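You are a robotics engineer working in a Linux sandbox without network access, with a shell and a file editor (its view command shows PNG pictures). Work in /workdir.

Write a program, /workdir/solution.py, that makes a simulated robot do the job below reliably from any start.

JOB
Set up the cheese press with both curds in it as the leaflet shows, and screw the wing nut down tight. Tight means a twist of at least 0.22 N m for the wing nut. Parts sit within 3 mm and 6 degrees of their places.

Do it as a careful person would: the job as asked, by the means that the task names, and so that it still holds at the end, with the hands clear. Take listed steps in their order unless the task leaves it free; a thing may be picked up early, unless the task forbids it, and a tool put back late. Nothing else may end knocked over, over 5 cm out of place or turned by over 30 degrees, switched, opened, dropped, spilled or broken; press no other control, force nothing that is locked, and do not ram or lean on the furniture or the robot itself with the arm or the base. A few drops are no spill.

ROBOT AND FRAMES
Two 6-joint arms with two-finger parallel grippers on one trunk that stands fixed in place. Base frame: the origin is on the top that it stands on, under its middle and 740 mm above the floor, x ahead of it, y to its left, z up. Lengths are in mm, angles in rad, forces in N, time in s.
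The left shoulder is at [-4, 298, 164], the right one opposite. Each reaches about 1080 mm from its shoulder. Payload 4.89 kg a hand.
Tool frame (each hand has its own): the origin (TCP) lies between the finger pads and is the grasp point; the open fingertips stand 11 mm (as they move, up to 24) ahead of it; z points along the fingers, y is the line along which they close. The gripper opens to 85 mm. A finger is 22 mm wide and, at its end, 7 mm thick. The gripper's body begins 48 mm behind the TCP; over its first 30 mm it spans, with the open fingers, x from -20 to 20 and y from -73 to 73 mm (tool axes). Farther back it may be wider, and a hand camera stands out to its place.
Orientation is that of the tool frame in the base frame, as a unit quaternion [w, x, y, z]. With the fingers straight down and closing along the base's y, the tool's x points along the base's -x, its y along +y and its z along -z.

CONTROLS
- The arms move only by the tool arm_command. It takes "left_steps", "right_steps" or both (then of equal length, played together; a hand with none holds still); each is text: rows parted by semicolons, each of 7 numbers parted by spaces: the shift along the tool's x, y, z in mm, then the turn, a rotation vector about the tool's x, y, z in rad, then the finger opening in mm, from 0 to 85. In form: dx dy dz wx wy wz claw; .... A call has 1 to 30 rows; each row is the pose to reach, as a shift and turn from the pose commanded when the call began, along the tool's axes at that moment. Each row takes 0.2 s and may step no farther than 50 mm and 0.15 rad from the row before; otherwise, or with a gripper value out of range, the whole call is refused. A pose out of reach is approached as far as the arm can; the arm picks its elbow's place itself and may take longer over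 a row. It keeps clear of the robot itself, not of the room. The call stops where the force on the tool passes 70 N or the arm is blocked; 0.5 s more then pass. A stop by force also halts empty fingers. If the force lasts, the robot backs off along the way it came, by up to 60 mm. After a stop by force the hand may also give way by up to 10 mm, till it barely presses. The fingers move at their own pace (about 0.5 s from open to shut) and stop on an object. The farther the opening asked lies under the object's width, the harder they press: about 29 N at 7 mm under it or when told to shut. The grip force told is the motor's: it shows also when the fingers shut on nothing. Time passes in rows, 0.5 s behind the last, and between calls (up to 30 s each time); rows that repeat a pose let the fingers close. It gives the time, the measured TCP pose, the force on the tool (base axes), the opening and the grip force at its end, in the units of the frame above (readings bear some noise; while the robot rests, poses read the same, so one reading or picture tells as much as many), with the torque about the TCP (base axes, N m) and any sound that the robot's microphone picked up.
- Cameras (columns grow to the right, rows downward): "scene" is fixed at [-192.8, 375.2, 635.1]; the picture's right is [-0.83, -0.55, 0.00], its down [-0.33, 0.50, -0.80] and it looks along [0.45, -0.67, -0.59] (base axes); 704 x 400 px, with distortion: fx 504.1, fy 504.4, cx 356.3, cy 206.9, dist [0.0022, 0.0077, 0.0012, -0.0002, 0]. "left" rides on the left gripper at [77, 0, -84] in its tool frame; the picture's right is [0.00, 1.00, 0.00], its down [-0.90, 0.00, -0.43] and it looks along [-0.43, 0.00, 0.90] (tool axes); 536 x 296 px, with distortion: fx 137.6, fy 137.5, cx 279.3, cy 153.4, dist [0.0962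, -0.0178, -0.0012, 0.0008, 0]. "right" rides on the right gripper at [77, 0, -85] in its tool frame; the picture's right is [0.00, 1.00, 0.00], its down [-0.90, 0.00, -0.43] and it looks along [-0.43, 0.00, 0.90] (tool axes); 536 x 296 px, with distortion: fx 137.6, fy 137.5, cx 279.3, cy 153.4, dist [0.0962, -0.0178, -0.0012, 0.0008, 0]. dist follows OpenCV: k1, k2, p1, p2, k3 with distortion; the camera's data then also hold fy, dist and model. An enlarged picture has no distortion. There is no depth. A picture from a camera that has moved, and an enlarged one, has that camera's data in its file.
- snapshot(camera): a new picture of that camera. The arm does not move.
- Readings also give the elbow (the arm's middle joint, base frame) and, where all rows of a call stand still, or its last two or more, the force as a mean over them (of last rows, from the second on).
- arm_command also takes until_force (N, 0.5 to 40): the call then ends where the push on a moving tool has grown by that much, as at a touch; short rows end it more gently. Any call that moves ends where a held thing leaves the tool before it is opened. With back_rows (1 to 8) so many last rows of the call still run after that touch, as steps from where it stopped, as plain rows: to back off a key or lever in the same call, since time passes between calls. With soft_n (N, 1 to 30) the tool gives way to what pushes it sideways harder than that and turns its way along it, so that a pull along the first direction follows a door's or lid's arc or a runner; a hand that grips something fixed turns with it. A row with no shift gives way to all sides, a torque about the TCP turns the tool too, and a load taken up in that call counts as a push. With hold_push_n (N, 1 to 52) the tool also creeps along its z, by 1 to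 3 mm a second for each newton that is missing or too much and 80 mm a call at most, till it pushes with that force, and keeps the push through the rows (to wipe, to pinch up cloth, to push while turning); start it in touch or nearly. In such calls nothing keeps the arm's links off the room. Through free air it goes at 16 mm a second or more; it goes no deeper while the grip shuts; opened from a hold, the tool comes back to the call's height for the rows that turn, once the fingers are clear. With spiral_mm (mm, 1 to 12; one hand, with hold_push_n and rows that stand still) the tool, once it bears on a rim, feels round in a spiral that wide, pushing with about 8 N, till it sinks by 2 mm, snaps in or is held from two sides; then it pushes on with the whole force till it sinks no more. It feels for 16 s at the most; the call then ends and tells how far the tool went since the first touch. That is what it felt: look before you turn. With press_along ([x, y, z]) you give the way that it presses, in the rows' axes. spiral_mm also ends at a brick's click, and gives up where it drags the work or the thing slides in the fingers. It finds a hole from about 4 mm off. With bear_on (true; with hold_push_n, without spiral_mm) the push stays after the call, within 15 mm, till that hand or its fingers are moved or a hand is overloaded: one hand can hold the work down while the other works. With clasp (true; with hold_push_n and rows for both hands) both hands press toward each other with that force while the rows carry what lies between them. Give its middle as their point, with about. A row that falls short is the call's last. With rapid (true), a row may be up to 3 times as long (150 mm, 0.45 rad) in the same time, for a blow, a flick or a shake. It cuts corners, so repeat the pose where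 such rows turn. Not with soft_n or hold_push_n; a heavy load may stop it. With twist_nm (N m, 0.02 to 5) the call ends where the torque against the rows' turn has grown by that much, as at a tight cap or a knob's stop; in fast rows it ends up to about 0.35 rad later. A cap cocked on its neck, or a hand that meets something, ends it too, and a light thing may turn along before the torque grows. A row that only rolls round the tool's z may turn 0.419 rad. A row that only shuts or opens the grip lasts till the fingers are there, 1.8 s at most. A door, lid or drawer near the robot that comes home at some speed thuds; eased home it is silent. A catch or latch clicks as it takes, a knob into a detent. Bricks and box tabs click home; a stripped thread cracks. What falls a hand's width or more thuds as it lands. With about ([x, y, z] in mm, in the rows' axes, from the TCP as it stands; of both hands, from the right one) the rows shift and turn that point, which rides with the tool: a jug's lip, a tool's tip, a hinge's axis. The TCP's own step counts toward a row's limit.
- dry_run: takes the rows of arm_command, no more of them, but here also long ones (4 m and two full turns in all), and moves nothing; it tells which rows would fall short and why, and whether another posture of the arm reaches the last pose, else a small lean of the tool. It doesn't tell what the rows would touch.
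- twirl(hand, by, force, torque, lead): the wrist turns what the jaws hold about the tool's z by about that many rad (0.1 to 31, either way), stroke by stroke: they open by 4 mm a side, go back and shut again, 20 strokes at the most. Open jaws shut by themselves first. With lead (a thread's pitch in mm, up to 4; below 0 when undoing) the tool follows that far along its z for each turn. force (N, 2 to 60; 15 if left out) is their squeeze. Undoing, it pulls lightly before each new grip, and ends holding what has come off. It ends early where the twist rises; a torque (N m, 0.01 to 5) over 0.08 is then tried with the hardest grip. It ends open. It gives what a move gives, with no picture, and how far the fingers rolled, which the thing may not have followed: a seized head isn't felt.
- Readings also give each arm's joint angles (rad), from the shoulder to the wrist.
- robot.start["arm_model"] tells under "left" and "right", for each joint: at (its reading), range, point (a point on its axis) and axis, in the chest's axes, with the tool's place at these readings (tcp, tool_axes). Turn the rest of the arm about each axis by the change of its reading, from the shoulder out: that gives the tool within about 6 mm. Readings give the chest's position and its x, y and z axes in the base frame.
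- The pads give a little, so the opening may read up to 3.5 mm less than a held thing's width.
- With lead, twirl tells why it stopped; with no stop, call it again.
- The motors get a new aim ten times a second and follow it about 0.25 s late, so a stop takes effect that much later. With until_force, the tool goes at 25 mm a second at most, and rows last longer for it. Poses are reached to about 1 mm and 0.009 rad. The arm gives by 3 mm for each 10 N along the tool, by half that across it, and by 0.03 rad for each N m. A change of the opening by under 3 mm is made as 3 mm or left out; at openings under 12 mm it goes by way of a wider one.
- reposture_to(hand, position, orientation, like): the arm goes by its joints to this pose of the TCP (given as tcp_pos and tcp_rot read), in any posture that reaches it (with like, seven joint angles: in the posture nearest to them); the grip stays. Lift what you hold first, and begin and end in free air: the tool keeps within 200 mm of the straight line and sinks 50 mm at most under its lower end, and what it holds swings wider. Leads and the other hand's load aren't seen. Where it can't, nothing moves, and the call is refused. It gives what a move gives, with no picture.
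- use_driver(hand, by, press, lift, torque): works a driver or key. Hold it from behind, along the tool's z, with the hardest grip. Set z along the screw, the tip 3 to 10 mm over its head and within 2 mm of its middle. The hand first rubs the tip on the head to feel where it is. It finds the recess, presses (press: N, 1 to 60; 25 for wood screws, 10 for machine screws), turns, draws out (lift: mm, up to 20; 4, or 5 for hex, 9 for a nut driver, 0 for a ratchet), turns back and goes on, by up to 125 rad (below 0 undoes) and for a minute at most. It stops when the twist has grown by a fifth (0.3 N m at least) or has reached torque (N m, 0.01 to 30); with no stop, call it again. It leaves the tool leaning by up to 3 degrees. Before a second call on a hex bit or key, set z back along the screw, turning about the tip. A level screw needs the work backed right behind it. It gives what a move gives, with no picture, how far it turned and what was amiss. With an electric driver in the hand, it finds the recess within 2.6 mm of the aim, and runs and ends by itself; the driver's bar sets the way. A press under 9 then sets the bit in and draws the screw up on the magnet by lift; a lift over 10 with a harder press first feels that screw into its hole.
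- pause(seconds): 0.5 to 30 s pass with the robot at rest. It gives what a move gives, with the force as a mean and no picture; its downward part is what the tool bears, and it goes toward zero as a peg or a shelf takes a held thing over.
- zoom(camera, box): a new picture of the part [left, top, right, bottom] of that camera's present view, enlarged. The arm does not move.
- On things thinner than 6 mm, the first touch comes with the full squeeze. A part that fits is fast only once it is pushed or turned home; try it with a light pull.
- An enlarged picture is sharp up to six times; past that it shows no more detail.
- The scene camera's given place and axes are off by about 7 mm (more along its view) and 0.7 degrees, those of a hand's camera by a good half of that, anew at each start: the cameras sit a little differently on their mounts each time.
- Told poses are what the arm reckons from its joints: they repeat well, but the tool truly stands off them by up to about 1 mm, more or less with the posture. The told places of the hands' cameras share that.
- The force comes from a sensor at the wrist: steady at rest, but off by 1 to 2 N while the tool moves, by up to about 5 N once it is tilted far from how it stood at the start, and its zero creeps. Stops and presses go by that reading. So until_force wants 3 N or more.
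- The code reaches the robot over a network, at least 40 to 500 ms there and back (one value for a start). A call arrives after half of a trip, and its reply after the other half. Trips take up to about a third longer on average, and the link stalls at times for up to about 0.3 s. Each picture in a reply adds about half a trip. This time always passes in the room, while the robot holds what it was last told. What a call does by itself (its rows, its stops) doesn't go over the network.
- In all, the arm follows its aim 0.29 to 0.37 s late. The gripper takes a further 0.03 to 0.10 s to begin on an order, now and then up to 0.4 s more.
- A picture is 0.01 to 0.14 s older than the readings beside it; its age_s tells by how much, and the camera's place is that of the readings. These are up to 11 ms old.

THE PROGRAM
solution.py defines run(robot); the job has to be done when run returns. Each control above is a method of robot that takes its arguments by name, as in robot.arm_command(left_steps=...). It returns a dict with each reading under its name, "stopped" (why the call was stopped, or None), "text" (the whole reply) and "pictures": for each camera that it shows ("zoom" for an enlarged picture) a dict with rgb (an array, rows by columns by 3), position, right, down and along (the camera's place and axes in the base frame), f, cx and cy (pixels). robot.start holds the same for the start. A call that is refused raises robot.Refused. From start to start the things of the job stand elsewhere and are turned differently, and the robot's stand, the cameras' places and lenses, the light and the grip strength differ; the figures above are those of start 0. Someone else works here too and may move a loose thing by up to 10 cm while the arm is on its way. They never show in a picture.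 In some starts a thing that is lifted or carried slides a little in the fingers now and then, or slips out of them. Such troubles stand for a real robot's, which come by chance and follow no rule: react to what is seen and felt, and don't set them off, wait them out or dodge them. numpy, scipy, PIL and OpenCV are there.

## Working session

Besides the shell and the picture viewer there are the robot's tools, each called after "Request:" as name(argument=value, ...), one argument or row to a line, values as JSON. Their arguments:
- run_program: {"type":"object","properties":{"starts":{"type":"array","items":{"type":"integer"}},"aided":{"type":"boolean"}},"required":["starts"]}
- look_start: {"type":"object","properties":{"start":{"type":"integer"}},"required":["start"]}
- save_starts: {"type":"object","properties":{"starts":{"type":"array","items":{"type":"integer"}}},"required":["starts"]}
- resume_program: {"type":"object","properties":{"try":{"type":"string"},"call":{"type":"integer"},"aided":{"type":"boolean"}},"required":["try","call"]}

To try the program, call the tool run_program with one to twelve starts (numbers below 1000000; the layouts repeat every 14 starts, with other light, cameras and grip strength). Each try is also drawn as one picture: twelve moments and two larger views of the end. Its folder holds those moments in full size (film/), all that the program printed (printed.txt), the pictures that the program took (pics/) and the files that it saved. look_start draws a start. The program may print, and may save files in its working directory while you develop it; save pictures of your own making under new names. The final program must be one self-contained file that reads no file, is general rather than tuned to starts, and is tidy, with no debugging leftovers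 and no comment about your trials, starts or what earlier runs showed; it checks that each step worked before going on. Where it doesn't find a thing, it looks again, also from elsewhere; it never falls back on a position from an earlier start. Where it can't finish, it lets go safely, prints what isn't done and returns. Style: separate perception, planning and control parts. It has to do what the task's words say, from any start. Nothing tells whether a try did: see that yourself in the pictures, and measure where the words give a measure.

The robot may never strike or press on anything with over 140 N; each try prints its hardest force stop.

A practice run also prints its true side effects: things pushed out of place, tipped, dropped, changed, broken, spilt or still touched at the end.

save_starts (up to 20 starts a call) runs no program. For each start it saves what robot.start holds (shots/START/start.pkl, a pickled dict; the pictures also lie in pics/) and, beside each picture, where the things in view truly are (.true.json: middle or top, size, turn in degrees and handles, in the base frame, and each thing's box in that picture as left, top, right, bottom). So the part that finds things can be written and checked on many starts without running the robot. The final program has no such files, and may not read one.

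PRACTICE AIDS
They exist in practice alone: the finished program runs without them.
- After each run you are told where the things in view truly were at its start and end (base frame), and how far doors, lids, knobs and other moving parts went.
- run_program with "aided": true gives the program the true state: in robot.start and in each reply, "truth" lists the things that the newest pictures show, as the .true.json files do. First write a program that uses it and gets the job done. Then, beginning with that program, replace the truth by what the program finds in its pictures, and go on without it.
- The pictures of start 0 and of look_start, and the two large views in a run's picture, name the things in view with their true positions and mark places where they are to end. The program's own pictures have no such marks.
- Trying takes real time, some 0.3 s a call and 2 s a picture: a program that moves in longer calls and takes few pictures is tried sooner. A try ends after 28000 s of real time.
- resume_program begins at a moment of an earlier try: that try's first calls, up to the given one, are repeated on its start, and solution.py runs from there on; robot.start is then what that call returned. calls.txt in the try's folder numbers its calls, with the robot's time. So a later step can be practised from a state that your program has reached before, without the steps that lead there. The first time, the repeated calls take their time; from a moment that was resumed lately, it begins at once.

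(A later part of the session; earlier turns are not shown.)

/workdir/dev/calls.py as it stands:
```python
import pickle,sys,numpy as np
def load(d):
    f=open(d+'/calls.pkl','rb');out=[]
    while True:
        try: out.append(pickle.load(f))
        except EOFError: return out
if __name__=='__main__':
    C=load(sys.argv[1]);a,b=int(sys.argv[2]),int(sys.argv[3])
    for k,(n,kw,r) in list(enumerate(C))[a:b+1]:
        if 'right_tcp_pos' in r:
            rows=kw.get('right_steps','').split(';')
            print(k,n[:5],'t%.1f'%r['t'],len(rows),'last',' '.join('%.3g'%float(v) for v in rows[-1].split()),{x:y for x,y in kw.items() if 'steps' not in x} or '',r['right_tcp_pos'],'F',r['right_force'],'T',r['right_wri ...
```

Request:
run_program(
  starts=[71,72,73,74,75,76,77,78,79,80,81,82],
  aided=true,
)

```text
start 71: the program ran to its end; ended at 1255 s after 573 calls; force stops 0; side effects: none; picture: runs/031_start71/film.png
truly, at the start (base frame, mm): press base middle [392.0, -194.0, 90.0], turned 65.0 degrees; whey pan middle [236.0, -195.0, 8.0], turned -91.0 degrees; curd middle [196.0, 92.0, 21.0], turned 166.0 degrees; cheese mould middle [335.0, 123.0, 31.0], turned 151.0 degrees; curd middle [454.0, 77.0, 25.0], turned 157.0 degrees; follower middle [226.0, -449.0, 27.0], turned 84.0 degrees; crossbar middle [375.0, -444.0, 8.0], turned 164.0 degrees; spring middle [240.0, -329.0, 15.0], turned -162.0 degrees; washer middle [455.0, -365.0, 22.0], turned -89.0 degrees; wing nut middle [239.0, -375.0, 11.0], turned -7.0 degrees; cheese pressing frame leaflet middle [612.0, -225.0, 133.0], turned -89.0 degrees; curd slate middle [407.0, 3.0, 4.0], turned -77.0 degrees; airlock middle [423.0, 215.0, 43.0], turned -90.0 degrees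; airlock middle [368.0, 215.0, 43.0], turned -90.0 degrees; airlock stand middle [368.0, 215.0, 15.0], turned -90.0 degrees; airlock middle [313.0, 215.0, 43.0], turned -90.0 degrees
truly, at the end (base frame, mm): press base middle [392.0, -194.0, 90.0], turned 64.0 degrees; whey pan middle [392.0, -193.0, 32.0], turned -116.0 degrees; cheese mould middle [368.0, -240.0, 58.0], turned 147.0 degrees; follower middle [416.0, -146.0, 100.0], turned 69.0 degrees; cheese mould middle [415.0, -146.0, 59.0], turned 125.0 degrees; curd middle [416.0, -146.0, 52.0], turned 83.0 degrees; follower middle [367.0, -239.0, 99.0], turned -65.0 degrees; crossbar middle [392.0, -193.0, 124.0], turned -118.0 degrees; spring middle [391.0, -193.0, 147.0], turned -177.0 degrees; washer middle [392.0, -194.0, 164.0], turned -87.0 degrees; wing nut middle [392.0, -194.0, 177.0], turned -9.0 degrees; cheese pressing frame leaflet middle [612.0, -225.0, 133.0], turned -89.0 degrees; curd slate middle [407.0, 3.0, 4.0], turned -77.0 degrees; peg block middle [429.0, -366.0, 13.0], turned 1.0 degrees; airlock middle [423.0, 215.0, 43.0], turned -90.0 degrees; airlock middle [368.0, 215.0, 43.0], turned -90.0 degrees
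[#53] slid [-0.03  0.79  3.17] [ 2.44 -0.74  0.13] 0.65
[#60] slid [-0.06  0.17  1.61] [2.62 0.71 0.24] 0.65
   #157 t=367 arm_command STOP stopped in row 2 (right hand): the held thing left the tool; the commanded pose is now the measured one
[#339] aside [ 240.  -200.     2.5]
   #449 t=1075 arm_command STOP stopped in row 6 (right hand): the torque grew by the amount asked; the commanded pose is now the measured one
[#572] tight 0.52 [ 392.04 -193.47  165.71]
The press is set up and the wing nut is tight.

start 72: the program ran to its end; ended at 1131 s after 571 calls; force stops 0; side effects: none; picture: runs/031_start72/film.png
truly, at the start (base frame, mm): press base middle [387.0, -189.0, 90.0], turned -106.0 degrees; whey pan middle [127.0, -206.0, 8.0], turned 69.0 degrees; cheese mould middle [139.0, 99.0, 31.0], turned -142.0 degrees; curd middle [360.0, 90.0, 21.0], turned -12.0 degrees; follower middle [179.0, -370.0, 27.0], turned 103.0 degrees; cheese mould middle [251.0, 35.0, 31.0], turned 47.0 degrees; curd middle [509.0, 93.0, 21.0], turned -140.0 degrees; follower middle [293.0, -358.0, 27.0], turned -90.0 degrees; crossbar middle [337.0, -443.0, 8.0], turned 15.0 degrees; spring middle [467.0, -418.0, 15.0], turned 7.0 degrees; washer middle [444.0, -361.0, 22.0], turned -96.0 degrees; wing nut middle [228.0, -263.0, 11.0], turned 87.0 degrees; cheese pressing frame leaflet middle [604.0, -239.0, 133.0], turned -89.0 degrees; peg block middle [418.0, -358.0, 13.0], turned -6.0 degrees; airlock middle [423.0, 215.0, 43.0], turned -90.0 degrees; curd slate middle [398.0, -7.0, 4.0], turned -90.0 degrees
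truly, at the end (base frame, mm): press base middle [387.0, -189.0, 90.0], turned -106.0 degrees; whey pan middle [387.0, -189.0, 32.0], turned 75.0 degrees; cheese mould middle [373.0, -239.0, 59.0], turned 52.0 degrees; follower middle [373.0, -238.0, 100.0], turned -44.0 degrees; cheese mould middle [400.0, -139.0, 59.0], turned 32.0 degrees; curd middle [374.0, -240.0, 52.0], turned -87.0 degrees; follower middle [401.0, -139.0, 100.0], turned 32.0 degrees; crossbar middle [388.0, -189.0, 125.0], turned 74.0 degrees; spring middle [386.0, -189.0, 148.0], turned 19.0 degrees; washer middle [387.0, -189.0, 165.0], turned -96.0 degrees; wing nut middle [221.0, -269.0, 9.0], turned 76.0 degrees; peg block middle [418.0, -358.0, 13.0], turned -6.0 degrees; cheese pressing frame leaflet middle [604.0, -239.0, 133.0], turned -89.0 degrees; curd slate middle [398.0, -7.0, 4.0], turned -90.0 degrees
Trouble: the curd is not where it was.
[#164] trouble
   #207 t=427 arm_command STOP stopped in row 5 (right hand): the held thing left the tool; the commanded pose is now the measured one
[#378] aside [ 240.  -200.     2.5]
   #379 t=764 arm_command STOP stopped in row 9 (right hand): the held thing left the tool; the commanded pose is now the measured one
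Trouble: the part slipped out of the fingers.
[#379] trouble
[#416] no grip [0.36 0.97 0.48] 35.60 0.10
Trouble: the wing nut is not where it was.
[#418] trouble
[#454] no grip [ 0.12  0.12 -0.19] 35.60 0.10
Trouble: the wing nut is not where it was.
[#456] trouble
[#492] no grip [-0.1  -0.07  0.41] 35.10 0.00
Trouble: the wing nut is not where it was.
[#494] trouble
[#530] no grip [0.29 0.45 0.05] 35.60 0.40
Trouble: the wing nut is not where it was.
[#532] trouble
[#568] no grip [-0.04 -0.15  0.03] 35.60 0.40
Trouble: the wing nut is not where it was.
[#570] trouble
Stopped: too many attempts went wrong. Not done: putting the wing nut on, tightening the wing nut.

start 73: the program ran to its end; ended at 1133 s after 557 calls; force stops 0; side effects: none; picture: runs/031_start73/film.png
truly, at the start (base frame, mm): press base middle [340.0, -196.0, 90.0], turned -96.0 degrees; whey pan middle [142.0, -195.0, 8.0], turned 13.0 degrees; cheese mould middle [133.0, -48.0, 31.0], turned 24.0 degrees; curd middle [339.0, 80.0, 25.0], turned -91.0 degrees; follower middle [186.0, -377.0, 27.0], turned 155.0 degrees; cheese mould middle [239.0, 106.0, 31.0], turned 41.0 degrees; curd middle [462.0, -5.0, 29.0], turned 152.0 degrees; follower middle [307.0, -373.0, 27.0], turned -178.0 degrees; crossbar middle [403.0, -451.0, 8.0], turned 9.0 degrees; spring middle [479.0, -143.0, 15.0], turned 25.0 degrees; washer middle [463.0, -367.0, 22.0], turned -78.0 degrees; wing nut middle [449.0, -271.0, 11.0], turned -4.0 degrees; cheese pressing frame leaflet middle [612.0, -237.0, 133.0], turned -90.0 degrees; curd slate middle [394.0, 12.0, 4.0], turned -97.0 degrees; airlock middle [423.0, 215.0, 43.0], turned -90.0 degrees; airlock middle [368.0, 215.0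, 43.0], turned -90.0 degrees
truly, at the end (base frame, mm): press base middle [316.0, -147.0, 90.0], turned -96.0 degrees; whey pan middle [315.0, -146.0, 32.0], turned 84.0 degrees; cheese mould middle [320.0, -95.0, 58.0], turned -161.0 degrees; curd middle [312.0, -199.0, 52.0], turned 121.0 degrees; follower middle [311.0, -199.0, 100.0], turned 14.0 degrees; cheese mould middle [311.0, -198.0, 59.0], turned -70.0 degrees; curd middle [321.0, -95.0, 51.0], turned -171.0 degrees; follower middle [319.0, -95.0, 99.0], turned -122.0 degrees; crossbar middle [315.0, -147.0, 124.0], turned 85.0 degrees; spring middle [315.0, -147.0, 147.0], turned 18.0 degrees; washer middle [315.0, -146.0, 164.0], turned -26.0 degrees; wing nut middle [316.0, -146.0, 177.0], turned -2.0 degrees; peg block middle [438.0, -372.0, 13.0], turned 12.0 degrees; cheese pressing frame leaflet middle [612.0, -237.0, 133.0], turned -90.0 degrees; curd slate middle [394.0, 12.0, 4.0], turned -97.0 degrees
Trouble: the rod is not where it was.
[#35] trouble
[#86] slid [0.   0.73 2.01] [ 2.36 -0.23  0.04] 0.69
[#93] slid [-1.01  0.19  2.68] [ 2.59 -1.18  0.47] 0.69
   #160 t=353 arm_command STOP stopped in row 2 (right hand): the held thing left the tool; the commanded pose is now the measured one
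   #161 t=354 arm_command STOP stopped in row 3 (right hand): the held thing left the tool; the commanded pose is now the measured one
   #162 t=355 arm_command STOP stopped in row 3 (right hand): the held thing left the tool; the commanded pose is now the measured one
[#264] no route [ 191.   -374.22   63.12] [ 250.87 -144.87  151.59]
   #449 t=1002 arm_command STOP stopped in row 21 (right hand): the torque grew by the amount asked; the commanded pose is now the measured one
[#556] tight 0.46 [ 315.77 -146.21  165.32]
The press is set up and the wing nut is tight.

start 74: the program ran to its end; ended at 1159 s after 591 calls; force stops 0; side effects: none; picture: runs/031_start74/film.png
truly, at the start (base frame, mm): press base middle [399.0, -382.0, 90.0], turned -86.0 degrees; whey pan middle [235.0, -421.0, 8.0], turned -89.0 degrees; cheese mould middle [120.0, -281.0, 31.0], turned -58.0 degrees; curd middle [247.0, -201.0, 21.0], turned -117.0 degrees; follower middle [193.0, -566.0, 27.0], turned -95.0 degrees; cheese mould middle [334.0, -92.0, 31.0], turned -92.0 degrees; curd middle [445.0, -105.0, 21.0], turned 88.0 degrees; follower middle [317.0, -565.0, 27.0], turned 11.0 degrees; crossbar middle [367.0, -665.0, 8.0], turned -11.0 degrees; spring middle [398.0, -606.0, 15.0], turned 41.0 degrees; washer middle [448.0, -561.0, 22.0], turned -96.0 degrees; wing nut middle [110.0, -579.0, 11.0], turned -91.0 degrees; airlock middle [368.0, 15.0, 43.0], turned -90.0 degrees; airlock middle [423.0, 15.0, 43.0], turned -90.0 degrees; airlock middle [313.0, 15.0, 43.0], turned -90.0 degrees; airlock stand middle [368.0, 15.0, 15.0], turned -90.0 degrees
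truly, at the end (base frame, mm): press base middle [401.0, -382.0, 90.0], turned -87.0 degrees; whey pan middle [401.0, -381.0, 32.0], turned 93.0 degrees; cheese mould middle [403.0, -433.0, 59.0], turned 110.0 degrees; curd middle [400.0, -330.0, 51.0], turned -71.0 degrees; follower middle [402.0, -433.0, 99.0], turned 177.0 degrees; cheese mould middle [398.0, -329.0, 58.0], turned -74.0 degrees; curd middle [402.0, -433.0, 51.0], turned 3.0 degrees; follower middle [399.0, -329.0, 99.0], turned -17.0 degrees; crossbar middle [400.0, -381.0, 124.0], turned -89.0 degrees; spring middle [400.0, -381.0, 147.0], turned 98.0 degrees; washer middle [401.0, -383.0, 164.0], turned -120.0 degrees; wing nut middle [401.0, -382.0, 177.0], turned -74.0 degrees; cheese pressing frame leaflet middle [612.0, -437.0, 133.0], turned -90.0 degrees; curd slate middle [398.0, -207.0, 4.0], turned -90.0 degrees; peg block middle [422.0, -558.0, 13.0], turned -6.0 degrees
[#53] slid [ 0.25 -1.    2.75] [-2.97 -0.04 -0.53] 0.65
[#53] aside [180.  -80.    2.5]
[#69] slid [-1.12 -0.79  4.07] [-2.32 -1.86 -0.25] 0.66
[#360] aside [ 240.  -200.     2.5]
   #464 t=1000 arm_command STOP stopped in row 24 (right hand): the torque grew by the amount asked; the commanded pose is now the measured one
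   #473 t=1015 arm_command STOP stopped in row 3 (right hand): the torque grew by the amount asked; the commanded pose is now the measured one
[#590] tight 0.52 [ 401.11 -381.61  165.66]
The press is set up and the wing nut is tight.

start 75: the program ran to its end; ended at 1221 s after 569 calls; force stops 0; side effects: none; picture: runs/031_start75/film.png
truly, at the start (base frame, mm): press base middle [396.0, -180.0, 90.0], turned -101.0 degrees; whey pan middle [180.0, -189.0, 8.0], turned 161.0 degrees; cheese mould middle [184.0, 4.0, 31.0], turned -21.0 degrees; curd middle [445.0, 111.0, 21.0], turned 100.0 degrees; follower middle [270.0, -346.0, 27.0], turned 1.0 degrees; cheese mould middle [182.0, 109.0, 31.0], turned 72.0 degrees; curd middle [366.0, 8.0, 29.0], turned 6.0 degrees; follower middle [182.0, -347.0, 27.0], turned -8.0 degrees; crossbar middle [329.0, -432.0, 8.0], turned -5.0 degrees; spring middle [350.0, -327.0, 15.0], turned 135.0 degrees; washer middle [460.0, -366.0, 22.0], turned -109.0 degrees; wing nut middle [208.0, -471.0, 11.0], turned -31.0 degrees; cider flagons leaflet middle [612.0, 385.0, 133.0], turned -90.0 degrees; airlock middle [423.0, 215.0, 43.0], turned -90.0 degrees; peg block middle [436.0, -357.0, 13.0], turned -19.0 degrees; airlock middle [368.0, 215.0, 43.0], turned -90.0 degrees
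truly, at the end (base frame, mm): press base middle [397.0, -180.0, 90.0], turned -101.0 degrees; whey pan middle [397.0, -180.0, 32.0], turned -102.0 degrees; cheese mould middle [407.0, -129.0, 59.0], turned -21.0 degrees; curd middle [385.0, -233.0, 51.0], turned -45.0 degrees; follower middle [407.0, -129.0, 99.0], turned 47.0 degrees; cheese mould middle [385.0, -232.0, 58.0], turned 27.0 degrees; follower middle [385.0, -232.0, 99.0], turned 161.0 degrees; crossbar middle [396.0, -181.0, 124.0], turned 78.0 degrees; spring middle [396.0, -181.0, 147.0], turned 123.0 degrees; washer middle [396.0, -181.0, 164.0], turned -108.0 degrees; wing nut middle [397.0, -180.0, 177.0], turned -42.0 degrees; cheese pressing frame leaflet middle [606.0, -222.0, 133.0], turned -90.0 degrees; curd slate middle [398.0, -7.0, 4.0], turned -90.0 degrees; peg block middle [436.0, -357.0, 13.0], turned -19.0 degrees; airlock middle [423.0, 215.0, 43.0], turned -90.0 degrees; airlock middle [368.0, 215.0, 43.0], turned -90.0 degrees
[#53] slid [0.01 1.58 4.34] [ 4.85 -0.6   0.15] 0.64
[#60] slid [0.16 1.39 2.78] [ 3.1  -0.47 -0.09] 0.66
   #105 t=242 arm_command STOP stopped in row 5 (right hand): the held thing left the tool; the commanded pose is now the measured one
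Trouble: the part slipped out of the fingers.
[#105] trouble
   #197 t=444 arm_command STOP stopped in row 2 (right hand): the held thing left the tool; the commanded pose is now the measured one
[#366] aside [ 340.  -420.     2.5]
   #476 t=1093 arm_command STOP stopped in row 10 (right hand): the torque grew by the amount asked; the commanded pose is now the measured one
[#568] tight 0.73 [ 396.89 -180.69  165.41]
The press is set up and the wing nut is tight.

start 76: the program ran to its end; ended at 1313 s after 569 calls; force stops 0; side effects: none; picture: runs/031_start76/film.png
truly, at the start (base frame, mm): press base middle [391.0, -192.0, 90.0], turned -92.0 degrees; whey pan middle [262.0, -296.0, 8.0], turned 97.0 degrees; cheese mould middle [261.0, -123.0, 31.0], turned -119.0 degrees; curd middle [520.0, 46.0, 21.0], turned -150.0 degrees; follower middle [8.0, -302.0, 27.0], turned 16.0 degrees; cheese mould middle [208.0, 21.0, 31.0], turned 26.0 degrees; curd middle [319.0, 80.0, 21.0], turned -89.0 degrees; follower middle [139.0, -271.0, 27.0], turned 46.0 degrees; crossbar middle [421.0, -438.0, 8.0], turned 171.0 degrees; spring middle [484.0, -88.0, 15.0], turned -115.0 degrees; washer middle [453.0, -361.0, 22.0], turned -88.0 degrees; wing nut middle [273.0, -454.0, 11.0], turned -50.0 degrees; airlock middle [423.0, 215.0, 43.0], turned -90.0 degrees; cider flagons leaflet middle [612.0, 385.0, 133.0], turned -90.0 degrees; airlock stand middle [368.0, 215.0, 15.0], turned -90.0 degrees; curd slate middle [398.0, -7.0, 4.0], turned -90.0 degrees
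truly, at the end (base frame, mm): press base middle [392.0, -191.0, 90.0], turned -92.0 degrees; whey pan middle [392.0, -191.0, 32.0], turned 88.0 degrees; cheese mould middle [394.0, -139.0, 58.0], turned -93.0 degrees; curd middle [395.0, -139.0, 51.0], turned -152.0 degrees; follower middle [388.0, -242.0, 99.0], turned 133.0 degrees; cheese mould middle [389.0, -243.0, 59.0], turned -96.0 degrees; follower middle [395.0, -138.0, 99.0], turned -3.0 degrees; crossbar middle [391.0, -191.0, 124.0], turned -94.0 degrees; spring middle [390.0, -191.0, 147.0], turned -106.0 degrees; washer middle [392.0, -191.0, 164.0], turned -66.0 degrees; wing nut middle [392.0, -191.0, 177.0], turned -28.0 degrees; cheese pressing frame leaflet middle [615.0, -247.0, 133.0], turned -90.0 degrees; curd slate middle [398.0, -7.0, 4.0], turned -90.0 degrees; peg block middle [427.0, -362.0, 13.0], turned 2.0 degrees; airlock middle [423.0, 215.0, 43.0], turned -90.0 degrees; airlock middle [368.0, 215.0, 43.0], turned -90.0 degrees
[#53] slid [ 0.04 -1.15  3.79] [-4.42 -0.55 -0.13] 0.73
[#352] aside [ 340.  -460.     2.5]
   #461 t=1156 arm_command STOP stopped in row 9 (right hand): the torque grew by the amount asked; the commanded pose is now the measured one
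[#568] tight 0.50 [ 391.98 -190.64  165.55]
The press is set up and the wing nut is tight.

start 77: the program ran to its end; ended at 1401 s after 644 calls; force stops 0; side effects: none; picture: runs/031_start77/film.png
truly, at the start (base frame, mm): press base middle [368.0, -287.0, 90.0], turned -90.0 degrees; whey pan middle [234.0, -287.0, 8.0], turned 101.0 degrees; cheese mould middle [82.0, -273.0, 31.0], turned 3.0 degrees; curd middle [265.0, -122.0, 21.0], turned 94.0 degrees; follower middle [162.0, -490.0, 27.0], turned -62.0 degrees; cheese mould middle [290.0, -9.0, 31.0], turned -112.0 degrees; curd middle [451.0, 21.0, 21.0], turned -157.0 degrees; follower middle [258.0, -442.0, 27.0], turned 87.0 degrees; crossbar middle [373.0, -557.0, 8.0], turned -1.0 degrees; spring middle [459.0, -182.0, 15.0], turned -112.0 degrees; washer middle [388.0, -464.0, 22.0], turned -71.0 degrees; wing nut middle [235.0, -559.0, 11.0], turned -124.0 degrees; airlock middle [423.0, 115.0, 43.0], turned -90.0 degrees; cider flagons leaflet middle [612.0, 285.0, 133.0], turned -90.0 degrees; airlock middle [368.0, 115.0, 43.0], turned -90.0 degrees; airlock stand middle [368.0, 115.0, 15.0], turned -90.0 degrees
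truly, at the end (base frame, mm): press base middle [368.0, -287.0, 90.0], turned -90.0 degrees; whey pan middle [368.0, -287.0, 32.0], turned 90.0 degrees; cheese mould middle [368.0, -235.0, 59.0], turned -151.0 degrees; curd middle [220.0, -200.0, 21.0], turned 27.0 degrees; follower middle [162.0, -490.0, 27.0], turned -62.0 degrees; cheese mould middle [368.0, -339.0, 59.0], turned 126.0 degrees; curd middle [451.0, 21.0, 21.0], turned -157.0 degrees; follower middle [258.0, -442.0, 27.0], turned 87.0 degrees; crossbar middle [373.0, -557.0, 8.0], turned -1.0 degrees; spring middle [459.0, -182.0, 15.0], turned -112.0 degrees; washer middle [388.0, -464.0, 22.0], turned -71.0 degrees; wing nut middle [235.0, -559.0, 11.0], turned -124.0 degrees; curd slate middle [398.0, -107.0, 4.0], turned -90.0 degrees; airlock middle [313.0, 115.0, 43.0], turned -90.0 degrees; peg block middle [363.0, -472.0, 13.0], turned 19.0 degrees; airlock middle [368.0, 115.0, 43.0], turned -90.0 degrees
[#53] slid [-0.91 -0.34  3.85] [-2.56 -1.21 -0.23] 0.70
[#70] aside HARNESS lays cheese mould
[#81] aside [ 129.85 -153.82   34.76]
[#122] no grip [ 1.18 -0.07  7.29] 84.80 0.30
Trouble: the cheese mould is not where it was.
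[#124] trouble
[#247] aside [ 220.  -200.     2.5]
Trouble: the curd did not go home.
[#255] trouble
   #293 t=678 arm_command STOP stopped in row 5 (right hand): the held thing left the tool; the commanded pose is now the measured one
[#296] slid [ 5.04 -0.99 -0.84] [-0.04 -2.44  0.09] 0.52
[#303] slid [19.24  0.18 11.93] [ 0.13 -3.62 -0.  ] 0.57
Trouble: the curd is not where it was.
[#315] trouble
[#389] slid [ 0.42  0.06 -7.61] [0.16 0.36 0.02] 0.72
[#389] aside [ 220.  -200.     2.5]
Trouble: the curd did not go home.
[#397] trouble
   #434 t=982 arm_command STOP stopped in row 2 (right hand): the held thing left the tool; the commanded pose is now the measured one
[#471] aside [ 220.  -200.     2.5]
Trouble: the curd did not go home.
[#479] trouble
   #516 t=1152 arm_command STOP stopped in row 2 (right hand): the held thing left the tool; the commanded pose is now the measured one
[#532] slid [ 0.24  0.07 -9.27] [0.18 0.11 0.01] 0.73
[#554] aside [ 220.  -200.     2.5]
Trouble: the curd did not go home.
[#562] trouble
[#635] aside [ 220.  -200.     2.5]
Trouble: the curd did not go home.
[#643] trouble
Stopped: too many attempts went wrong. Not done: putting the curd on, putting the curd on, putting the follower on, putting the follower on, putting the crossbar on, putting the spring on, putting the washer on, putting the wing nut on, tightening the wing nut.

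start 78: the program ran to its end; ended at 951 s after 396 calls; force stops 0; side effects: pressed on green bench with the arm or base; picture: runs/031_start78/film.png
truly, at the start (base frame, mm): press base middle [402.0, -209.0, 90.0], turned -84.0 degrees; whey pan middle [136.0, -180.0, 8.0], turned -10.0 degrees; curd middle [362.0, 97.0, 21.0], turned -103.0 degrees; follower middle [169.0, -304.0, 27.0], turned -88.0 degrees; cheese mould middle [248.0, -12.0, 31.0], turned 22.0 degrees; curd middle [275.0, 106.0, 21.0], turned -6.0 degrees; follower middle [259.0, -352.0, 27.0], turned 54.0 degrees; crossbar middle [392.0, -448.0, 8.0], turned -160.0 degrees; spring middle [449.0, -56.0, 23.0], turned 68.0 degrees; washer middle [439.0, -365.0, 22.0], turned -92.0 degrees; wing nut middle [195.0, -475.0, 11.0], turned -12.0 degrees; cheese pressing frame leaflet middle [605.0, -252.0, 133.0], turned -89.0 degrees; cider flagons leaflet middle [612.0, 385.0, 133.0], turned -90.0 degrees; airlock middle [423.0, 215.0, 43.0], turned -90.0 degrees; peg block middle [413.0, -363.0, 13.0], turned -2.0 degrees; airlock middle [368.0, 215.0, 43.0], turned -90.0 degrees
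truly, at the end (base frame, mm): press base middle [402.0, -209.0, 90.0], turned -84.0 degrees; whey pan middle [402.0, -209.0, 32.0], turned 97.0 degrees; cheese mould middle [408.0, -261.0, 59.0], turned -98.0 degrees; curd middle [335.0, -418.0, 27.0], turned 29.0 degrees; follower middle [169.0, -304.0, 27.0], turned -88.0 degrees; cheese mould middle [396.0, -157.0, 59.0], turned 105.0 degrees; curd middle [275.0, 106.0, 21.0], turned -6.0 degrees; follower middle [243.0, -353.0, 27.0], turned 48.0 degrees; crossbar middle [380.0, -452.0, 8.0], turned -161.0 degrees; spring middle [449.0, -56.0, 23.0], turned 68.0 degrees; washer middle [438.0, -364.0, 22.0], turned -88.0 degrees; wing nut middle [195.0, -475.0, 11.0], turned -12.0 degrees; peg block middle [413.0, -363.0, 13.0], turned -2.0 degrees; cheese pressing frame leaflet middle [609.0, -252.0, 133.0], turned -88.0 degrees
[#53] slid [0.16 1.13 4.99] [ 3.93 -1.66  0.18] 0.63
[#76] no grip [0.01 0.63 7.16] 85.20 0.10
Trouble: the cheese mould is not where it was.
[#78] trouble
[#156] aside HARNESS lays curd
[#167] aside [398.12 110.3   29.22]
   #168 t=406 arm_command STOP stopped in row 27 (right hand): the held thing left the tool; the commanded pose is now the measured one
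[#171] slid [-39.    -0.2    7.23] [  0.3  -59.12   0.16] 0.60
   #172 t=413 arm_command STOP stopped in row 5 (right hand): the arm was blocked (forearm on something outside); the commanded pose is now the measured one
   #173 t=414 arm_command STOP stopped in row 3 (right hand): the arm was blocked (forearm on something outside); the commanded pose is now the measured one
Trouble: the arm did not get through (stopped in row 5 (right hand): the arm was blocked (forearm on something outside); the commanded pose is now the measured one).
[#173] trouble
[#211] slid [ 3.98  0.36 16.85] [ 0.17  4.2  -0.04] 0.67
Trouble: the curd is not where it was.
[#223] trouble
[#264] slid [-22.08   0.01   7.11] [  0.08 -33.04  -0.15] 0.66
[#264] no grip [ 0.9  -1.95 15.12] 50.40 1.40
Trouble: the curd did not come along.
[#266] trouble
   #304 t=740 arm_command STOP stopped in row 4 (right hand): the held thing left the tool; the commanded pose is now the measured one
[#307] slid [-20.66  -0.05   9.73] [  0.08 -34.02  -0.07] 0.63
[#307] no grip [ 1.1  -1.53 14.67] 50.40 2.00
Trouble: the curd did not come along.
[#309] trouble
   #347 t=840 arm_command STOP stopped in row 4 (right hand): the held thing left the tool; the commanded pose is now the measured one
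[#350] slid [-21.17  -0.28   9.12] [  0.07 -36.14   0.03] 0.68
[#350] no grip [ 0.96 -1.65 14.95] 49.90 1.30
Trouble: the curd did not come along.
[#352] trouble
   #390 t=940 arm_command STOP stopped in row 4 (right hand): the held thing left the tool; the commanded pose is now the measured one
[#393] slid [-21.08  -0.19   9.94] [ -0.22 -34.76  -0.05] 0.69
[#393] no grip [ 1.04 -1.67 15.34] 50.90 1.90
Trouble: the curd did not come along.
[#395] trouble
Stopped: too many attempts went wrong. Not done: putting the curd on, putting the curd on, putting the follower on, putting the follower on, putting the crossbar on, putting the spring on, putting the washer on, putting the wing nut on, tightening the wing nut.

start 79: the program ran to its end; ended at 2128 s after 867 calls; force stops 1, the hardest at 78 N; side effects: none; picture: runs/031_start79/film.png
truly, at the start (base frame, mm): press base middle [367.0, -182.0, 90.0], turned -95.0 degrees; whey pan middle [230.0, -200.0, 8.0], turned -92.0 degrees; cheese mould middle [143.0, 61.0, 31.0], turned 161.0 degrees; curd middle [415.0, 109.0, 21.0], turned 141.0 degrees; follower middle [209.0, -366.0, 27.0], turned 158.0 degrees; cheese mould middle [268.0, 84.0, 31.0], turned -83.0 degrees; curd middle [247.0, -32.0, 21.0], turned 67.0 degrees; follower middle [319.0, -381.0, 27.0], turned -79.0 degrees; crossbar middle [346.0, -463.0, 8.0], turned 173.0 degrees; spring middle [153.0, -234.0, 15.0], turned 13.0 degrees; washer middle [448.0, -362.0, 22.0], turned -95.0 degrees; wing nut middle [480.0, -477.0, 11.0], turned 8.0 degrees; curd slate middle [398.0, -7.0, 4.0], turned -90.0 degrees; peg block middle [422.0, -360.0, 13.0], turned -5.0 degrees; airlock middle [423.0, 215.0, 43.0], turned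 -90.0 degrees; cheese pressing frame leaflet middle [612.0, -237.0, 133.0], turned -90.0 degrees
truly, at the end (base frame, mm): press base middle [365.0, -181.0, 90.0], turned -97.0 degrees; whey pan middle [365.0, -181.0, 32.0], turned -97.0 degrees; cheese mould middle [358.0, -233.0, 59.0], turned -86.0 degrees; curd middle [358.0, -232.0, 51.0], turned -58.0 degrees; follower middle [358.0, -233.0, 99.0], turned 47.0 degrees; cheese mould middle [371.0, -129.0, 58.0], turned -92.0 degrees; curd middle [372.0, -128.0, 51.0], turned 91.0 degrees; follower middle [372.0, -129.0, 99.0], turned -141.0 degrees; crossbar middle [366.0, -180.0, 124.0], turned -98.0 degrees; spring middle [366.0, -181.0, 147.0], turned -99.0 degrees; washer middle [365.0, -180.0, 164.0], turned -70.0 degrees; wing nut middle [365.0, -181.0, 177.0], turned -47.0 degrees; cheese pressing frame leaflet middle [612.0, -237.0, 133.0], turned -90.0 degrees; curd slate middle [398.0, -7.0, 4.0], turned -90.0 degrees; peg block middle [422.0, -360.0, 13.0], turned -5.0 degrees; airlock middle [423.0, 215.0, 43.0], turned -90.0 degrees
Trouble: the curd is not where it was.
[#123] trouble
[#226] aside HARNESS lays follower
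[#238] aside [ 218.06 -186.73   30.79]
[#284] aside [ 204.55 -159.99   18.81]
Trouble: the follower is not where it was.
[#294] trouble
   #412 t=1041 arm_command STOP stopped in row 8 (right hand): the held thing left the tool; the commanded pose is now the measured one
Trouble: the part slipped out of the fingers.
[#412] trouble
[#482] aside HARNESS lays washer
[#492] aside [ 240.  -200.     2.5]
   #537 t=1340 arm_command STOP stopped in row 5 (right hand): the held thing left the tool; the commanded pose is now the measured one
[#537] no grip [-0.24 -0.13 16.48] 19.60 0.00
Trouble: the part slipped out of the fingers.
[#539] trouble
   #575 t=1433 arm_command STOP stopped in row 1 (right hand): the force on the tool passed its limit at 78 N (the readings are from after the stop); the commanded pose is now the measured one
[#575] no grip [-0.28 -0.45  0.48] 28.40 0.00
Trouble: the washer is not where it was.
[#577] trouble
[#614] no grip [0.68 0.4  2.78] 20.40 0.00
Trouble: the washer is not where it was.
[#616] trouble
   #769 t=1969 arm_command STOP stopped in row 4 (right hand): the torque grew by the amount asked; the commanded pose is now the measured one
[#866] tight 0.52 [ 365.94 -180.92  165.43]
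The press is set up and the wing nut is tight.

start 80: the program ran to its end; ended at 1519 s after 721 calls; force stops 0; side effects: none; picture: runs/031_start80/film.png
truly, at the start (base frame, mm): press base middle [411.0, -253.0, 90.0], turned -102.0 degrees; whey pan middle [245.0, -231.0, 8.0], turned -99.0 degrees; cheese mould middle [130.0, 14.0, 31.0], turned 164.0 degrees; curd middle [238.0, -82.0, 21.0], turned -178.0 degrees; follower middle [135.0, -257.0, 27.0], turned -28.0 degrees; cheese mould middle [309.0, 73.0, 31.0], turned -27.0 degrees; curd middle [574.0, -3.0, 21.0], turned -53.0 degrees; follower middle [189.0, -409.0, 27.0], turned 131.0 degrees; crossbar middle [354.0, -516.0, 8.0], turned -2.0 degrees; spring middle [321.0, -469.0, 9.0], turned 156.0 degrees; washer middle [393.0, -423.0, 22.0], turned -92.0 degrees; wing nut middle [152.0, -514.0, 11.0], turned 144.0 degrees; curd slate middle [398.0, -57.0, 4.0], turned -90.0 degrees; airlock middle [423.0, 165.0, 43.0], turned -90.0 degrees; cheese pressing frame leaflet middle [612.0, -287.0, 133.0], turned -90.0 degrees; airlock middle [368.0, 165.0, 43.0], turned -90.0 degrees
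truly, at the end (base frame, mm): press base middle [411.0, -253.0, 90.0], turned -102.0 degrees; whey pan middle [412.0, -253.0, 32.0], turned -102.0 degrees; cheese mould middle [401.0, -304.0, 59.0], turned 93.0 degrees; curd middle [281.0, -221.0, 21.0], turned 150.0 degrees; follower middle [135.0, -257.0, 27.0], turned -28.0 degrees; cheese mould middle [423.0, -201.0, 59.0], turned 180.0 degrees; curd middle [574.0, -3.0, 21.0], turned -53.0 degrees; follower middle [189.0, -409.0, 27.0], turned 131.0 degrees; crossbar middle [354.0, -516.0, 8.0], turned -2.0 degrees; spring middle [321.0, -469.0, 9.0], turned 156.0 degrees; washer middle [393.0, -423.0, 22.0], turned -92.0 degrees; wing nut middle [152.0, -514.0, 11.0], turned 144.0 degrees; curd slate middle [398.0, -57.0, 4.0], turned -90.0 degrees; peg block middle [367.0, -422.0, 13.0], turned -2.0 degrees; cheese pressing frame leaflet middle [612.0, -287.0, 133.0], turned -90.0 degrees; tumbler middle [550.0, 840.0, 68.0], turned -90.0 degrees
   #52 t=128 arm_command STOP stopped in row 5 (right hand): the held thing left the tool; the commanded pose is now the measured one
[#52] no grip [ 0.26 -0.46 15.78] 0.00 31.40
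Trouble: the part slipped out of the fingers.
[#54] trouble
[#94] slid [-0.01 -0.83  2.2 ] [-2.52 -0.36 -0.02] 0.73
[#111] aside HARNESS lays cheese mould
[#122] aside [324.75  78.29  34.69]
[#168] aside [244.74  31.07  21.03]
Trouble: the cheese mould is not where it was.
[#178] trouble
   #264 t=612 arm_command STOP stopped in row 2 (right hand): the held thing left the tool; the commanded pose is now the measured one
[#301] aside [ 280.  -220.     2.5]
Trouble: the curd did not go home.
[#309] trouble
   #346 t=776 arm_command STOP stopped in row 2 (right hand): the held thing left the tool; the commanded pose is now the measured one
[#384] aside [ 280.  -220.     2.5]
Trouble: the curd did not go home.
[#392] trouble
   #429 t=945 arm_command STOP stopped in row 2 (right hand): the held thing left the tool; the commanded pose is now the measured one
[#466] aside [ 280.  -220.     2.5]
Trouble: the curd did not go home.
[#474] trouble
   #511 t=1107 arm_command STOP stopped in row 2 (right hand): the held thing left the tool; the commanded pose is now the measured one
[#548] aside [ 280.  -220.     2.5]
Trouble: the curd did not go home.
[#556] trouble
   #593 t=1275 arm_command STOP stopped in row 2 (right hand): the held thing left the tool; the commanded pose is now the measured one
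[#630] aside [ 280.  -220.     2.5]
Trouble: the curd did not go home.
[#638] trouble
[#707] slid [ 1.56 -0.06  6.32] [-0.07  1.35  0.01] 0.58
[#712] aside [ 280.  -220.     2.5]
Trouble: the curd did not go home.
[#720] trouble
Stopped: too many attempts went wrong. Not done: putting the curd on, putting the curd on, putting the follower on, putting the follower on, putting the crossbar on, putting the spring on, putting the washer on, putting the wing nut on, tightening the wing nut.

start 81: the program ran to its end; ended at 1397 s after 696 calls; force stops 0; side effects: none; picture: runs/031_start81/film.png
truly, at the start (base frame, mm): press base middle [412.0, -184.0, 90.0], turned -86.0 degrees; whey pan middle [121.0, -120.0, 8.0], turned -4.0 degrees; cheese mould middle [210.0, 130.0, 31.0], turned 47.0 degrees; curd middle [272.0, 25.0, 21.0], turned 179.0 degrees; follower middle [171.0, -251.0, 27.0], turned 47.0 degrees; cheese mould middle [348.0, 107.0, 31.0], turned -87.0 degrees; curd middle [433.0, 86.0, 21.0], turned -108.0 degrees; follower middle [239.0, -367.0, 27.0], turned 118.0 degrees; crossbar middle [346.0, -449.0, 8.0], turned 4.0 degrees; spring middle [311.0, -322.0, 15.0], turned 35.0 degrees; washer middle [468.0, -352.0, 22.0], turned -101.0 degrees; wing nut middle [256.0, -261.0, 11.0], turned -117.0 degrees; peg block middle [442.0, -348.0, 13.0], turned -11.0 degrees; airlock middle [423.0, 215.0, 43.0], turned -90.0 degrees; cheese pressing frame leaflet middle [612.0, -254.0, 133.0], turned -91.0 degrees; airlock middle [368.0, 215.0, 43.0], turned -90.0 degrees
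truly, at the end (base frame, mm): press base middle [410.0, -184.0, 90.0], turned -87.0 degrees; whey pan middle [409.0, -183.0, 32.0], turned 93.0 degrees; cheese mould middle [412.0, -236.0, 58.0], turned -69.0 degrees; follower middle [407.0, -131.0, 99.0], turned 79.0 degrees; cheese mould middle [407.0, -132.0, 59.0], turned -144.0 degrees; curd middle [412.0, -237.0, 51.0], turned 151.0 degrees; follower middle [411.0, -237.0, 99.0], turned -29.0 degrees; crossbar middle [410.0, -183.0, 124.0], turned 92.0 degrees; spring middle [410.0, -185.0, 147.0], turned 10.0 degrees; washer middle [410.0, -183.0, 164.0], turned -24.0 degrees; wing nut middle [410.0, -184.0, 177.0], turned 160.0 degrees; cheese pressing frame leaflet middle [612.0, -254.0, 133.0], turned -91.0 degrees; curd slate middle [398.0, -7.0, 4.0], turned -90.0 degrees; peg block middle [442.0, -348.0, 13.0], turned -11.0 degrees; airlock middle [423.0, 215.0, 43.0], turned -90.0 degrees; airlock middle [368.0, 215.0, 43.0], turned -90.0 degrees
[#53] slid [ 0.03 -1.15  3.84] [-3.95 -0.59 -0.12] 0.68
[#118] aside HARNESS lays curd
[#128] aside [244.91  20.26  29.12]
   #129 t=276 arm_command STOP stopped in row 17 (right hand): the held thing left the tool; the commanded pose is now the measured one
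Trouble: the arm did not get through (the arm fell short).
[#131] trouble
[#168] slid [-11.01  -0.13   8.09] [ -0.03 -11.01   0.01] 0.74
[#168] aside [ 260.  -160.     2.5]
Trouble: the curd is not between the fingers.
[#171] trouble
[#352] aside HARNESS lays spring
[#363] aside [ 317.43 -325.33   11.71]
   #552 t=1191 arm_command STOP stopped in row 7 (right hand): the torque grew by the amount asked; the commanded pose is now the measured one
Trouble: the wing nut is not where it was.
[#624] trouble
[#695] tight 0.70 [ 409.74 -183.9   165.54]
The press is set up and the wing nut is tight.

start 82: the program ran to its end; ended at 1633 s after 751 calls; force stops 0; side effects: none; picture: runs/031_start82/film.png
truly, at the start (base frame, mm): press base middle [368.0, -187.0, 90.0], turned -90.0 degrees; whey pan middle [192.0, -157.0, 8.0], turned -163.0 degrees; curd middle [462.0, 0.0, 29.0], turned -179.0 degrees; follower middle [224.0, -337.0, 27.0], turned 0.0 degrees; cheese mould middle [361.0, 132.0, 31.0], turned -84.0 degrees; curd middle [141.0, 136.0, 21.0], turned 74.0 degrees; crossbar middle [398.0, -451.0, 8.0], turned 3.0 degrees; spring middle [464.0, -125.0, 15.0], turned 37.0 degrees; washer middle [444.0, -362.0, 22.0], turned -78.0 degrees; wing nut middle [278.0, -459.0, 11.0], turned -48.0 degrees; cheese pressing frame leaflet middle [609.0, -238.0, 133.0], turned -89.0 degrees; airlock middle [423.0, 215.0, 43.0], turned -90.0 degrees; peg block middle [418.0, -367.0, 13.0], turned 12.0 degrees; airlock middle [368.0, 215.0, 43.0], turned -90.0 degrees; cider flagons leaflet middle [612.0, 385.0, 133.0], turned -90.0 degrees; curd slate middle [412.0, -3.0, 4.0], turned -95.0 degrees
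truly, at the end (base frame, mm): press base middle [368.0, -187.0, 90.0], turned -90.0 degrees; whey pan middle [368.0, -186.0, 32.0], turned -90.0 degrees; cheese mould middle [368.0, -134.0, 59.0], turned 126.0 degrees; curd middle [369.0, -135.0, 52.0], turned -132.0 degrees; follower middle [369.0, -134.0, 100.0], turned 150.0 degrees; cheese mould middle [368.0, -238.0, 59.0], turned 125.0 degrees; crossbar middle [368.0, -186.0, 125.0], turned 90.0 degrees; spring middle [369.0, -187.0, 148.0], turned 66.0 degrees; washer middle [368.0, -186.0, 165.0], turned -4.0 degrees; wing nut middle [336.0, -487.0, 8.0], turned -34.0 degrees; tumbler middle [550.0, 890.0, 68.0], turned -90.0 degrees
[#43] aside spring False True
[#53] aside [260.  -20.    2.5]
[#69] slid [-0.05  1.44  3.76] [ 3.55 -0.91  0.16] 0.67
[#175] no grip [0.04 0.9  0.05] 50.40 0.00
Trouble: the curd is not where it was.
[#177] trouble
[#248] aside HARNESS lays follower
[#259] aside [ 236.32 -221.26   30.79]
[#306] aside [ 204.55 -200.03   18.81]
[#445] aside HARNESS lays wing nut
[#455] aside [ 345.86 -470.96   11.22]
Trouble: the wing nut was not found.
[#511] trouble
Trouble: the wing nut was not found.
[#559] trouble
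Trouble: the wing nut was not found.
[#607] trouble
Trouble: the wing nut was not found.
[#655] trouble
Trouble: the wing nut was not found.
[#703] trouble
Trouble: the wing nut was not found.
[#751] trouble
Stopped: too many attempts went wrong. Not done: putting the wing nut on, tightening the wing nut.
```

```bash
cd /workdir/dev; python3 seat_err.py ../runs/031_start{71,72,73,74,75,76,79,81,82} | grep -v "follower \|pan  " | cut -c1-110; grep -h "\] centre" ../runs/031_start{71,72,73,74,75,76,79,81,82}/log.txt | cut -c1-100; python3 tq.py ../runs/031_start{71,73,74,75,76,81}
```

```text
031_start71
   mould     1 first [ 0.   0.9] end [ 0.2  1.3] 1.3 
   mould    -1 first [-0.   1.1] end [-1.2  0.7] 1.4 
   curd      1 first [ 1.   0.9] end [ 1.2  1.3] 1.7   in mould [ 1.  0.]
   curd     -1 first [-3.  -0.9] end [-2.2 -0.3] 2.2   in mould [-1. -1.]
031_start72
   mould     1 first [-0.3  0. ] end [-1.3  0. ] 1.3 
   mould    -1 first [ 0.3 -0. ] end [ 0.3 -0. ] 0.3 
   curd      1 first [-0.3  3. ] end [-1.3  2. ] 2.4   in mould [ 0.  2.]
   curd     -1 first [ 2.3 -2. ] end [ 1.3 -1. ] 1.7   in mould [ 1. -1.]
031_start73
   mould     1 first [-1.4  2.3] end [-1.4  0.3] 1.5 
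   mould    -1 first [ 0.4  0.7] end [ 0.4  0.7] 0.8 
   curd      1 first [ 0.6  2.3] end [-0.4  0.3] 0.5   in mould [ 1.  0.]
   curd     -1 first [ 2.4  0.7] end [ 1.4 -0.3] 1.5   in mould [ 1. -1.]
031_start74
   mould     1 first [-1.4  0.1] end [-0.3  1.1] 1.1 
   mould    -1 first [ 0.4  0.9] end [-0.7  0.9] 1.2 
   curd      1 first [ 1.6  0.1] end [ 1.7  0.1] 1.7   in mould [ 2. -1.]
   curd     -1 first [-1.6 -2.1] end [-1.7  0.9] 2.0   in mould [-1.  0.]
031_start75
   mould     1 first [ 0.1 -0. ] end [ 0.1 -0. ] 0.1 
   mould    -1 first [-0.1  1. ] end [-2.1 -1. ] 2.3 
   curd      1 first [ 0.1  1. ] end [ 1.1 -0. ] 1.1   in mould [ 1.  0.]
   curd     -1 first [-1.1 -1. ] end [-2.1 -2. ] 2.9   in mould [ 0. -1.]
031_start76
   mould     1 first [ 2.2  0. ] end [ 0.2  0. ] 0.2 
   mould    -1 first [ 0.8  1. ] end [-1.2 -0. ] 1.2 
   curd      1 first [ 4.2 -1. ] end [ 1.2  0. ] 1.2   in mould [ 1.  0.]
   curd     -1 first [-0.2 -0. ] end [-2.2 -0. ] 2.2   in mould [-1.  0.]
031_start79
   mould     1 first [ 1.5  0.2] end [-0.3  0.4] 0.5 
   mould    -1 first [-0.5 -0.2] end [-0.7 -0.4] 0.8 
   curd      1 first [ 3.5 -0.8] end [ 0.7  1.4] 1.5   in mould [ 1.  1.]
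   curd     -1 first [-0.5 -0.2] end [-0.7  0.6] 0.9   in mould [ 0.  1.]
031_start81
   mould     1 first [-0.4  1.1] end [-0.3  0.1] 0.3 
   mould    -1 first [-0.6 -0.1] end [-0.7 -0.1] 0.7 
   curd      1 first [-1.4  1.1] end [-1.3  1.1] 1.7   in mould [-1.  1.]
   curd     -1 first [-0.6 -1.1] end [-0.7 -1.1] 1.3   in mould [ 0. -1.]
031_start82
   mould     1 first [ 0.  1.] end [ 0.  1.] 1.0 
   mould    -1 first [-0.  0.] end [-0.  1.] 1.0 
   curd      1 first [ 1.  0.] end [ 1.  0.] 1.0   in mould [ 1. -1.]
   curd     -1 first [ 1. -2.] end [-0.  0.] 0.0   in mould [ 0. -1.]
pan mean [-0.2  0.6] rms 0.9 max 1.4 over3 0/9
mould mean [-0.5  0.3] rms 1.1 max 2.3 over3 0/18
curd mean [-0.2  0.2] rms 1.7 max 2.9 over3 0/18
crossbar mean [-0.2  0.4] rms 1.2 max 1.4 over3 0/9
spring mean [-0.6  0. ] rms 1.3 max 2.0 over3 0/9
washer mean [-0.2  0.2] rms 0.9 max 1.4 over3 0/9
nut mean [ 0.   0.1] rms 0.4 max 1.0 over3 0/7
[#150] centre 52.00 [-0.51  1.01  0.  ] [0.2  1.19 0.  ]
[#183] centre -52.00 [-1.58  0.    0.  ] [-2.63 -1.34  0.  ]
[#193] centre -52.00 [0.11 0.08 0.  ] [-1.03 -1.23  0.  ]
[#150] centre 52.00 [-0.16  2.08  0.  ] [-0.07  3.65  0.  ]
[#160] centre 52.00 [-0.63  0.19  0.  ] [-0.45  1.74  0.  ]
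[#227] centre -52.00 [ 0.65 -0.48  0.  ] [ 1.67 -2.21  0.  ]
[#237] centre -52.00 [-0.14  0.54  0.  ] [ 0.98 -1.01  0.  ]
[#187] centre 52.00 [-0.87  1.53  0.  ] [0.49 1.48 0.  ]
[#197] centre 52.00 [-1.13  0.36  0.  ] [0.37 0.28 0.  ]
[#228] centre -52.00 [0.09 0.61 0.  ] [ 1.86 -0.07  0.  ]
[#168] centre 52.00 [0.33 0.68 0.  ] [2.07 0.24 0.  ]
[#178] centre 52.00 [-0.46 -0.34  0.  ] [ 1.14 -0.47  0.  ]
[#209] centre -52.00 [-0.36 -0.56  0.  ] [-1.56 -2.13  0.  ]
[#219] centre -52.00 [0.58 0.28 0.  ] [ 0.09 -0.58  0.  ]
[#190] centre 52.00 [-0.04  0.77  0.  ] [0.31 1.04 0.  ]
[#223] centre -52.00 [-0.11  0.16  0.  ] [-0.88 -1.35  0.  ]
[#150] centre 52.00 [1.56 0.5  0.  ] [ 3.36 -0.13  0.  ]
[#160] centre 52.00 [-1.16  0.13  0.  ] [ 0.63 -0.48  0.  ]
[#191] centre -52.00 [-0.13  0.06  0.  ] [-0.57 -0.33  0.  ]
[#184] centre 52.00 [ 1.48 -0.22  0.  ] [ 3.13 -1.27  0.  ]
[#194] centre 52.00 [-0.18  0.11  0.  ] [0.37 0.22 0.  ]
[#226] centre -52.00 [ 0.14 -0.47  0.  ] [-0.21 -0.3   0.  ]
[#232] centre 52.00 [-0.23  1.47  0.  ] [-1.01  1.97  0.  ]
[#242] centre 52.00 [-0.26  0.28  0.  ] [-0.95  0.48  0.  ]
[#273] centre -52.00 [-0.53 -0.63  0.  ] [-0.54 -1.28  0.  ]
[#166] centre 52.00 [0.31 0.56 0.  ] [0.63 0.26 0.  ]
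[#238] centre -52.00 [ 0.11 -0.18  0.  ] [ 0.52 -1.84  0.  ]
[#248] centre -52.00 [-0.04  1.17  0.  ] [ 0.24 -0.68  0.  ]
```

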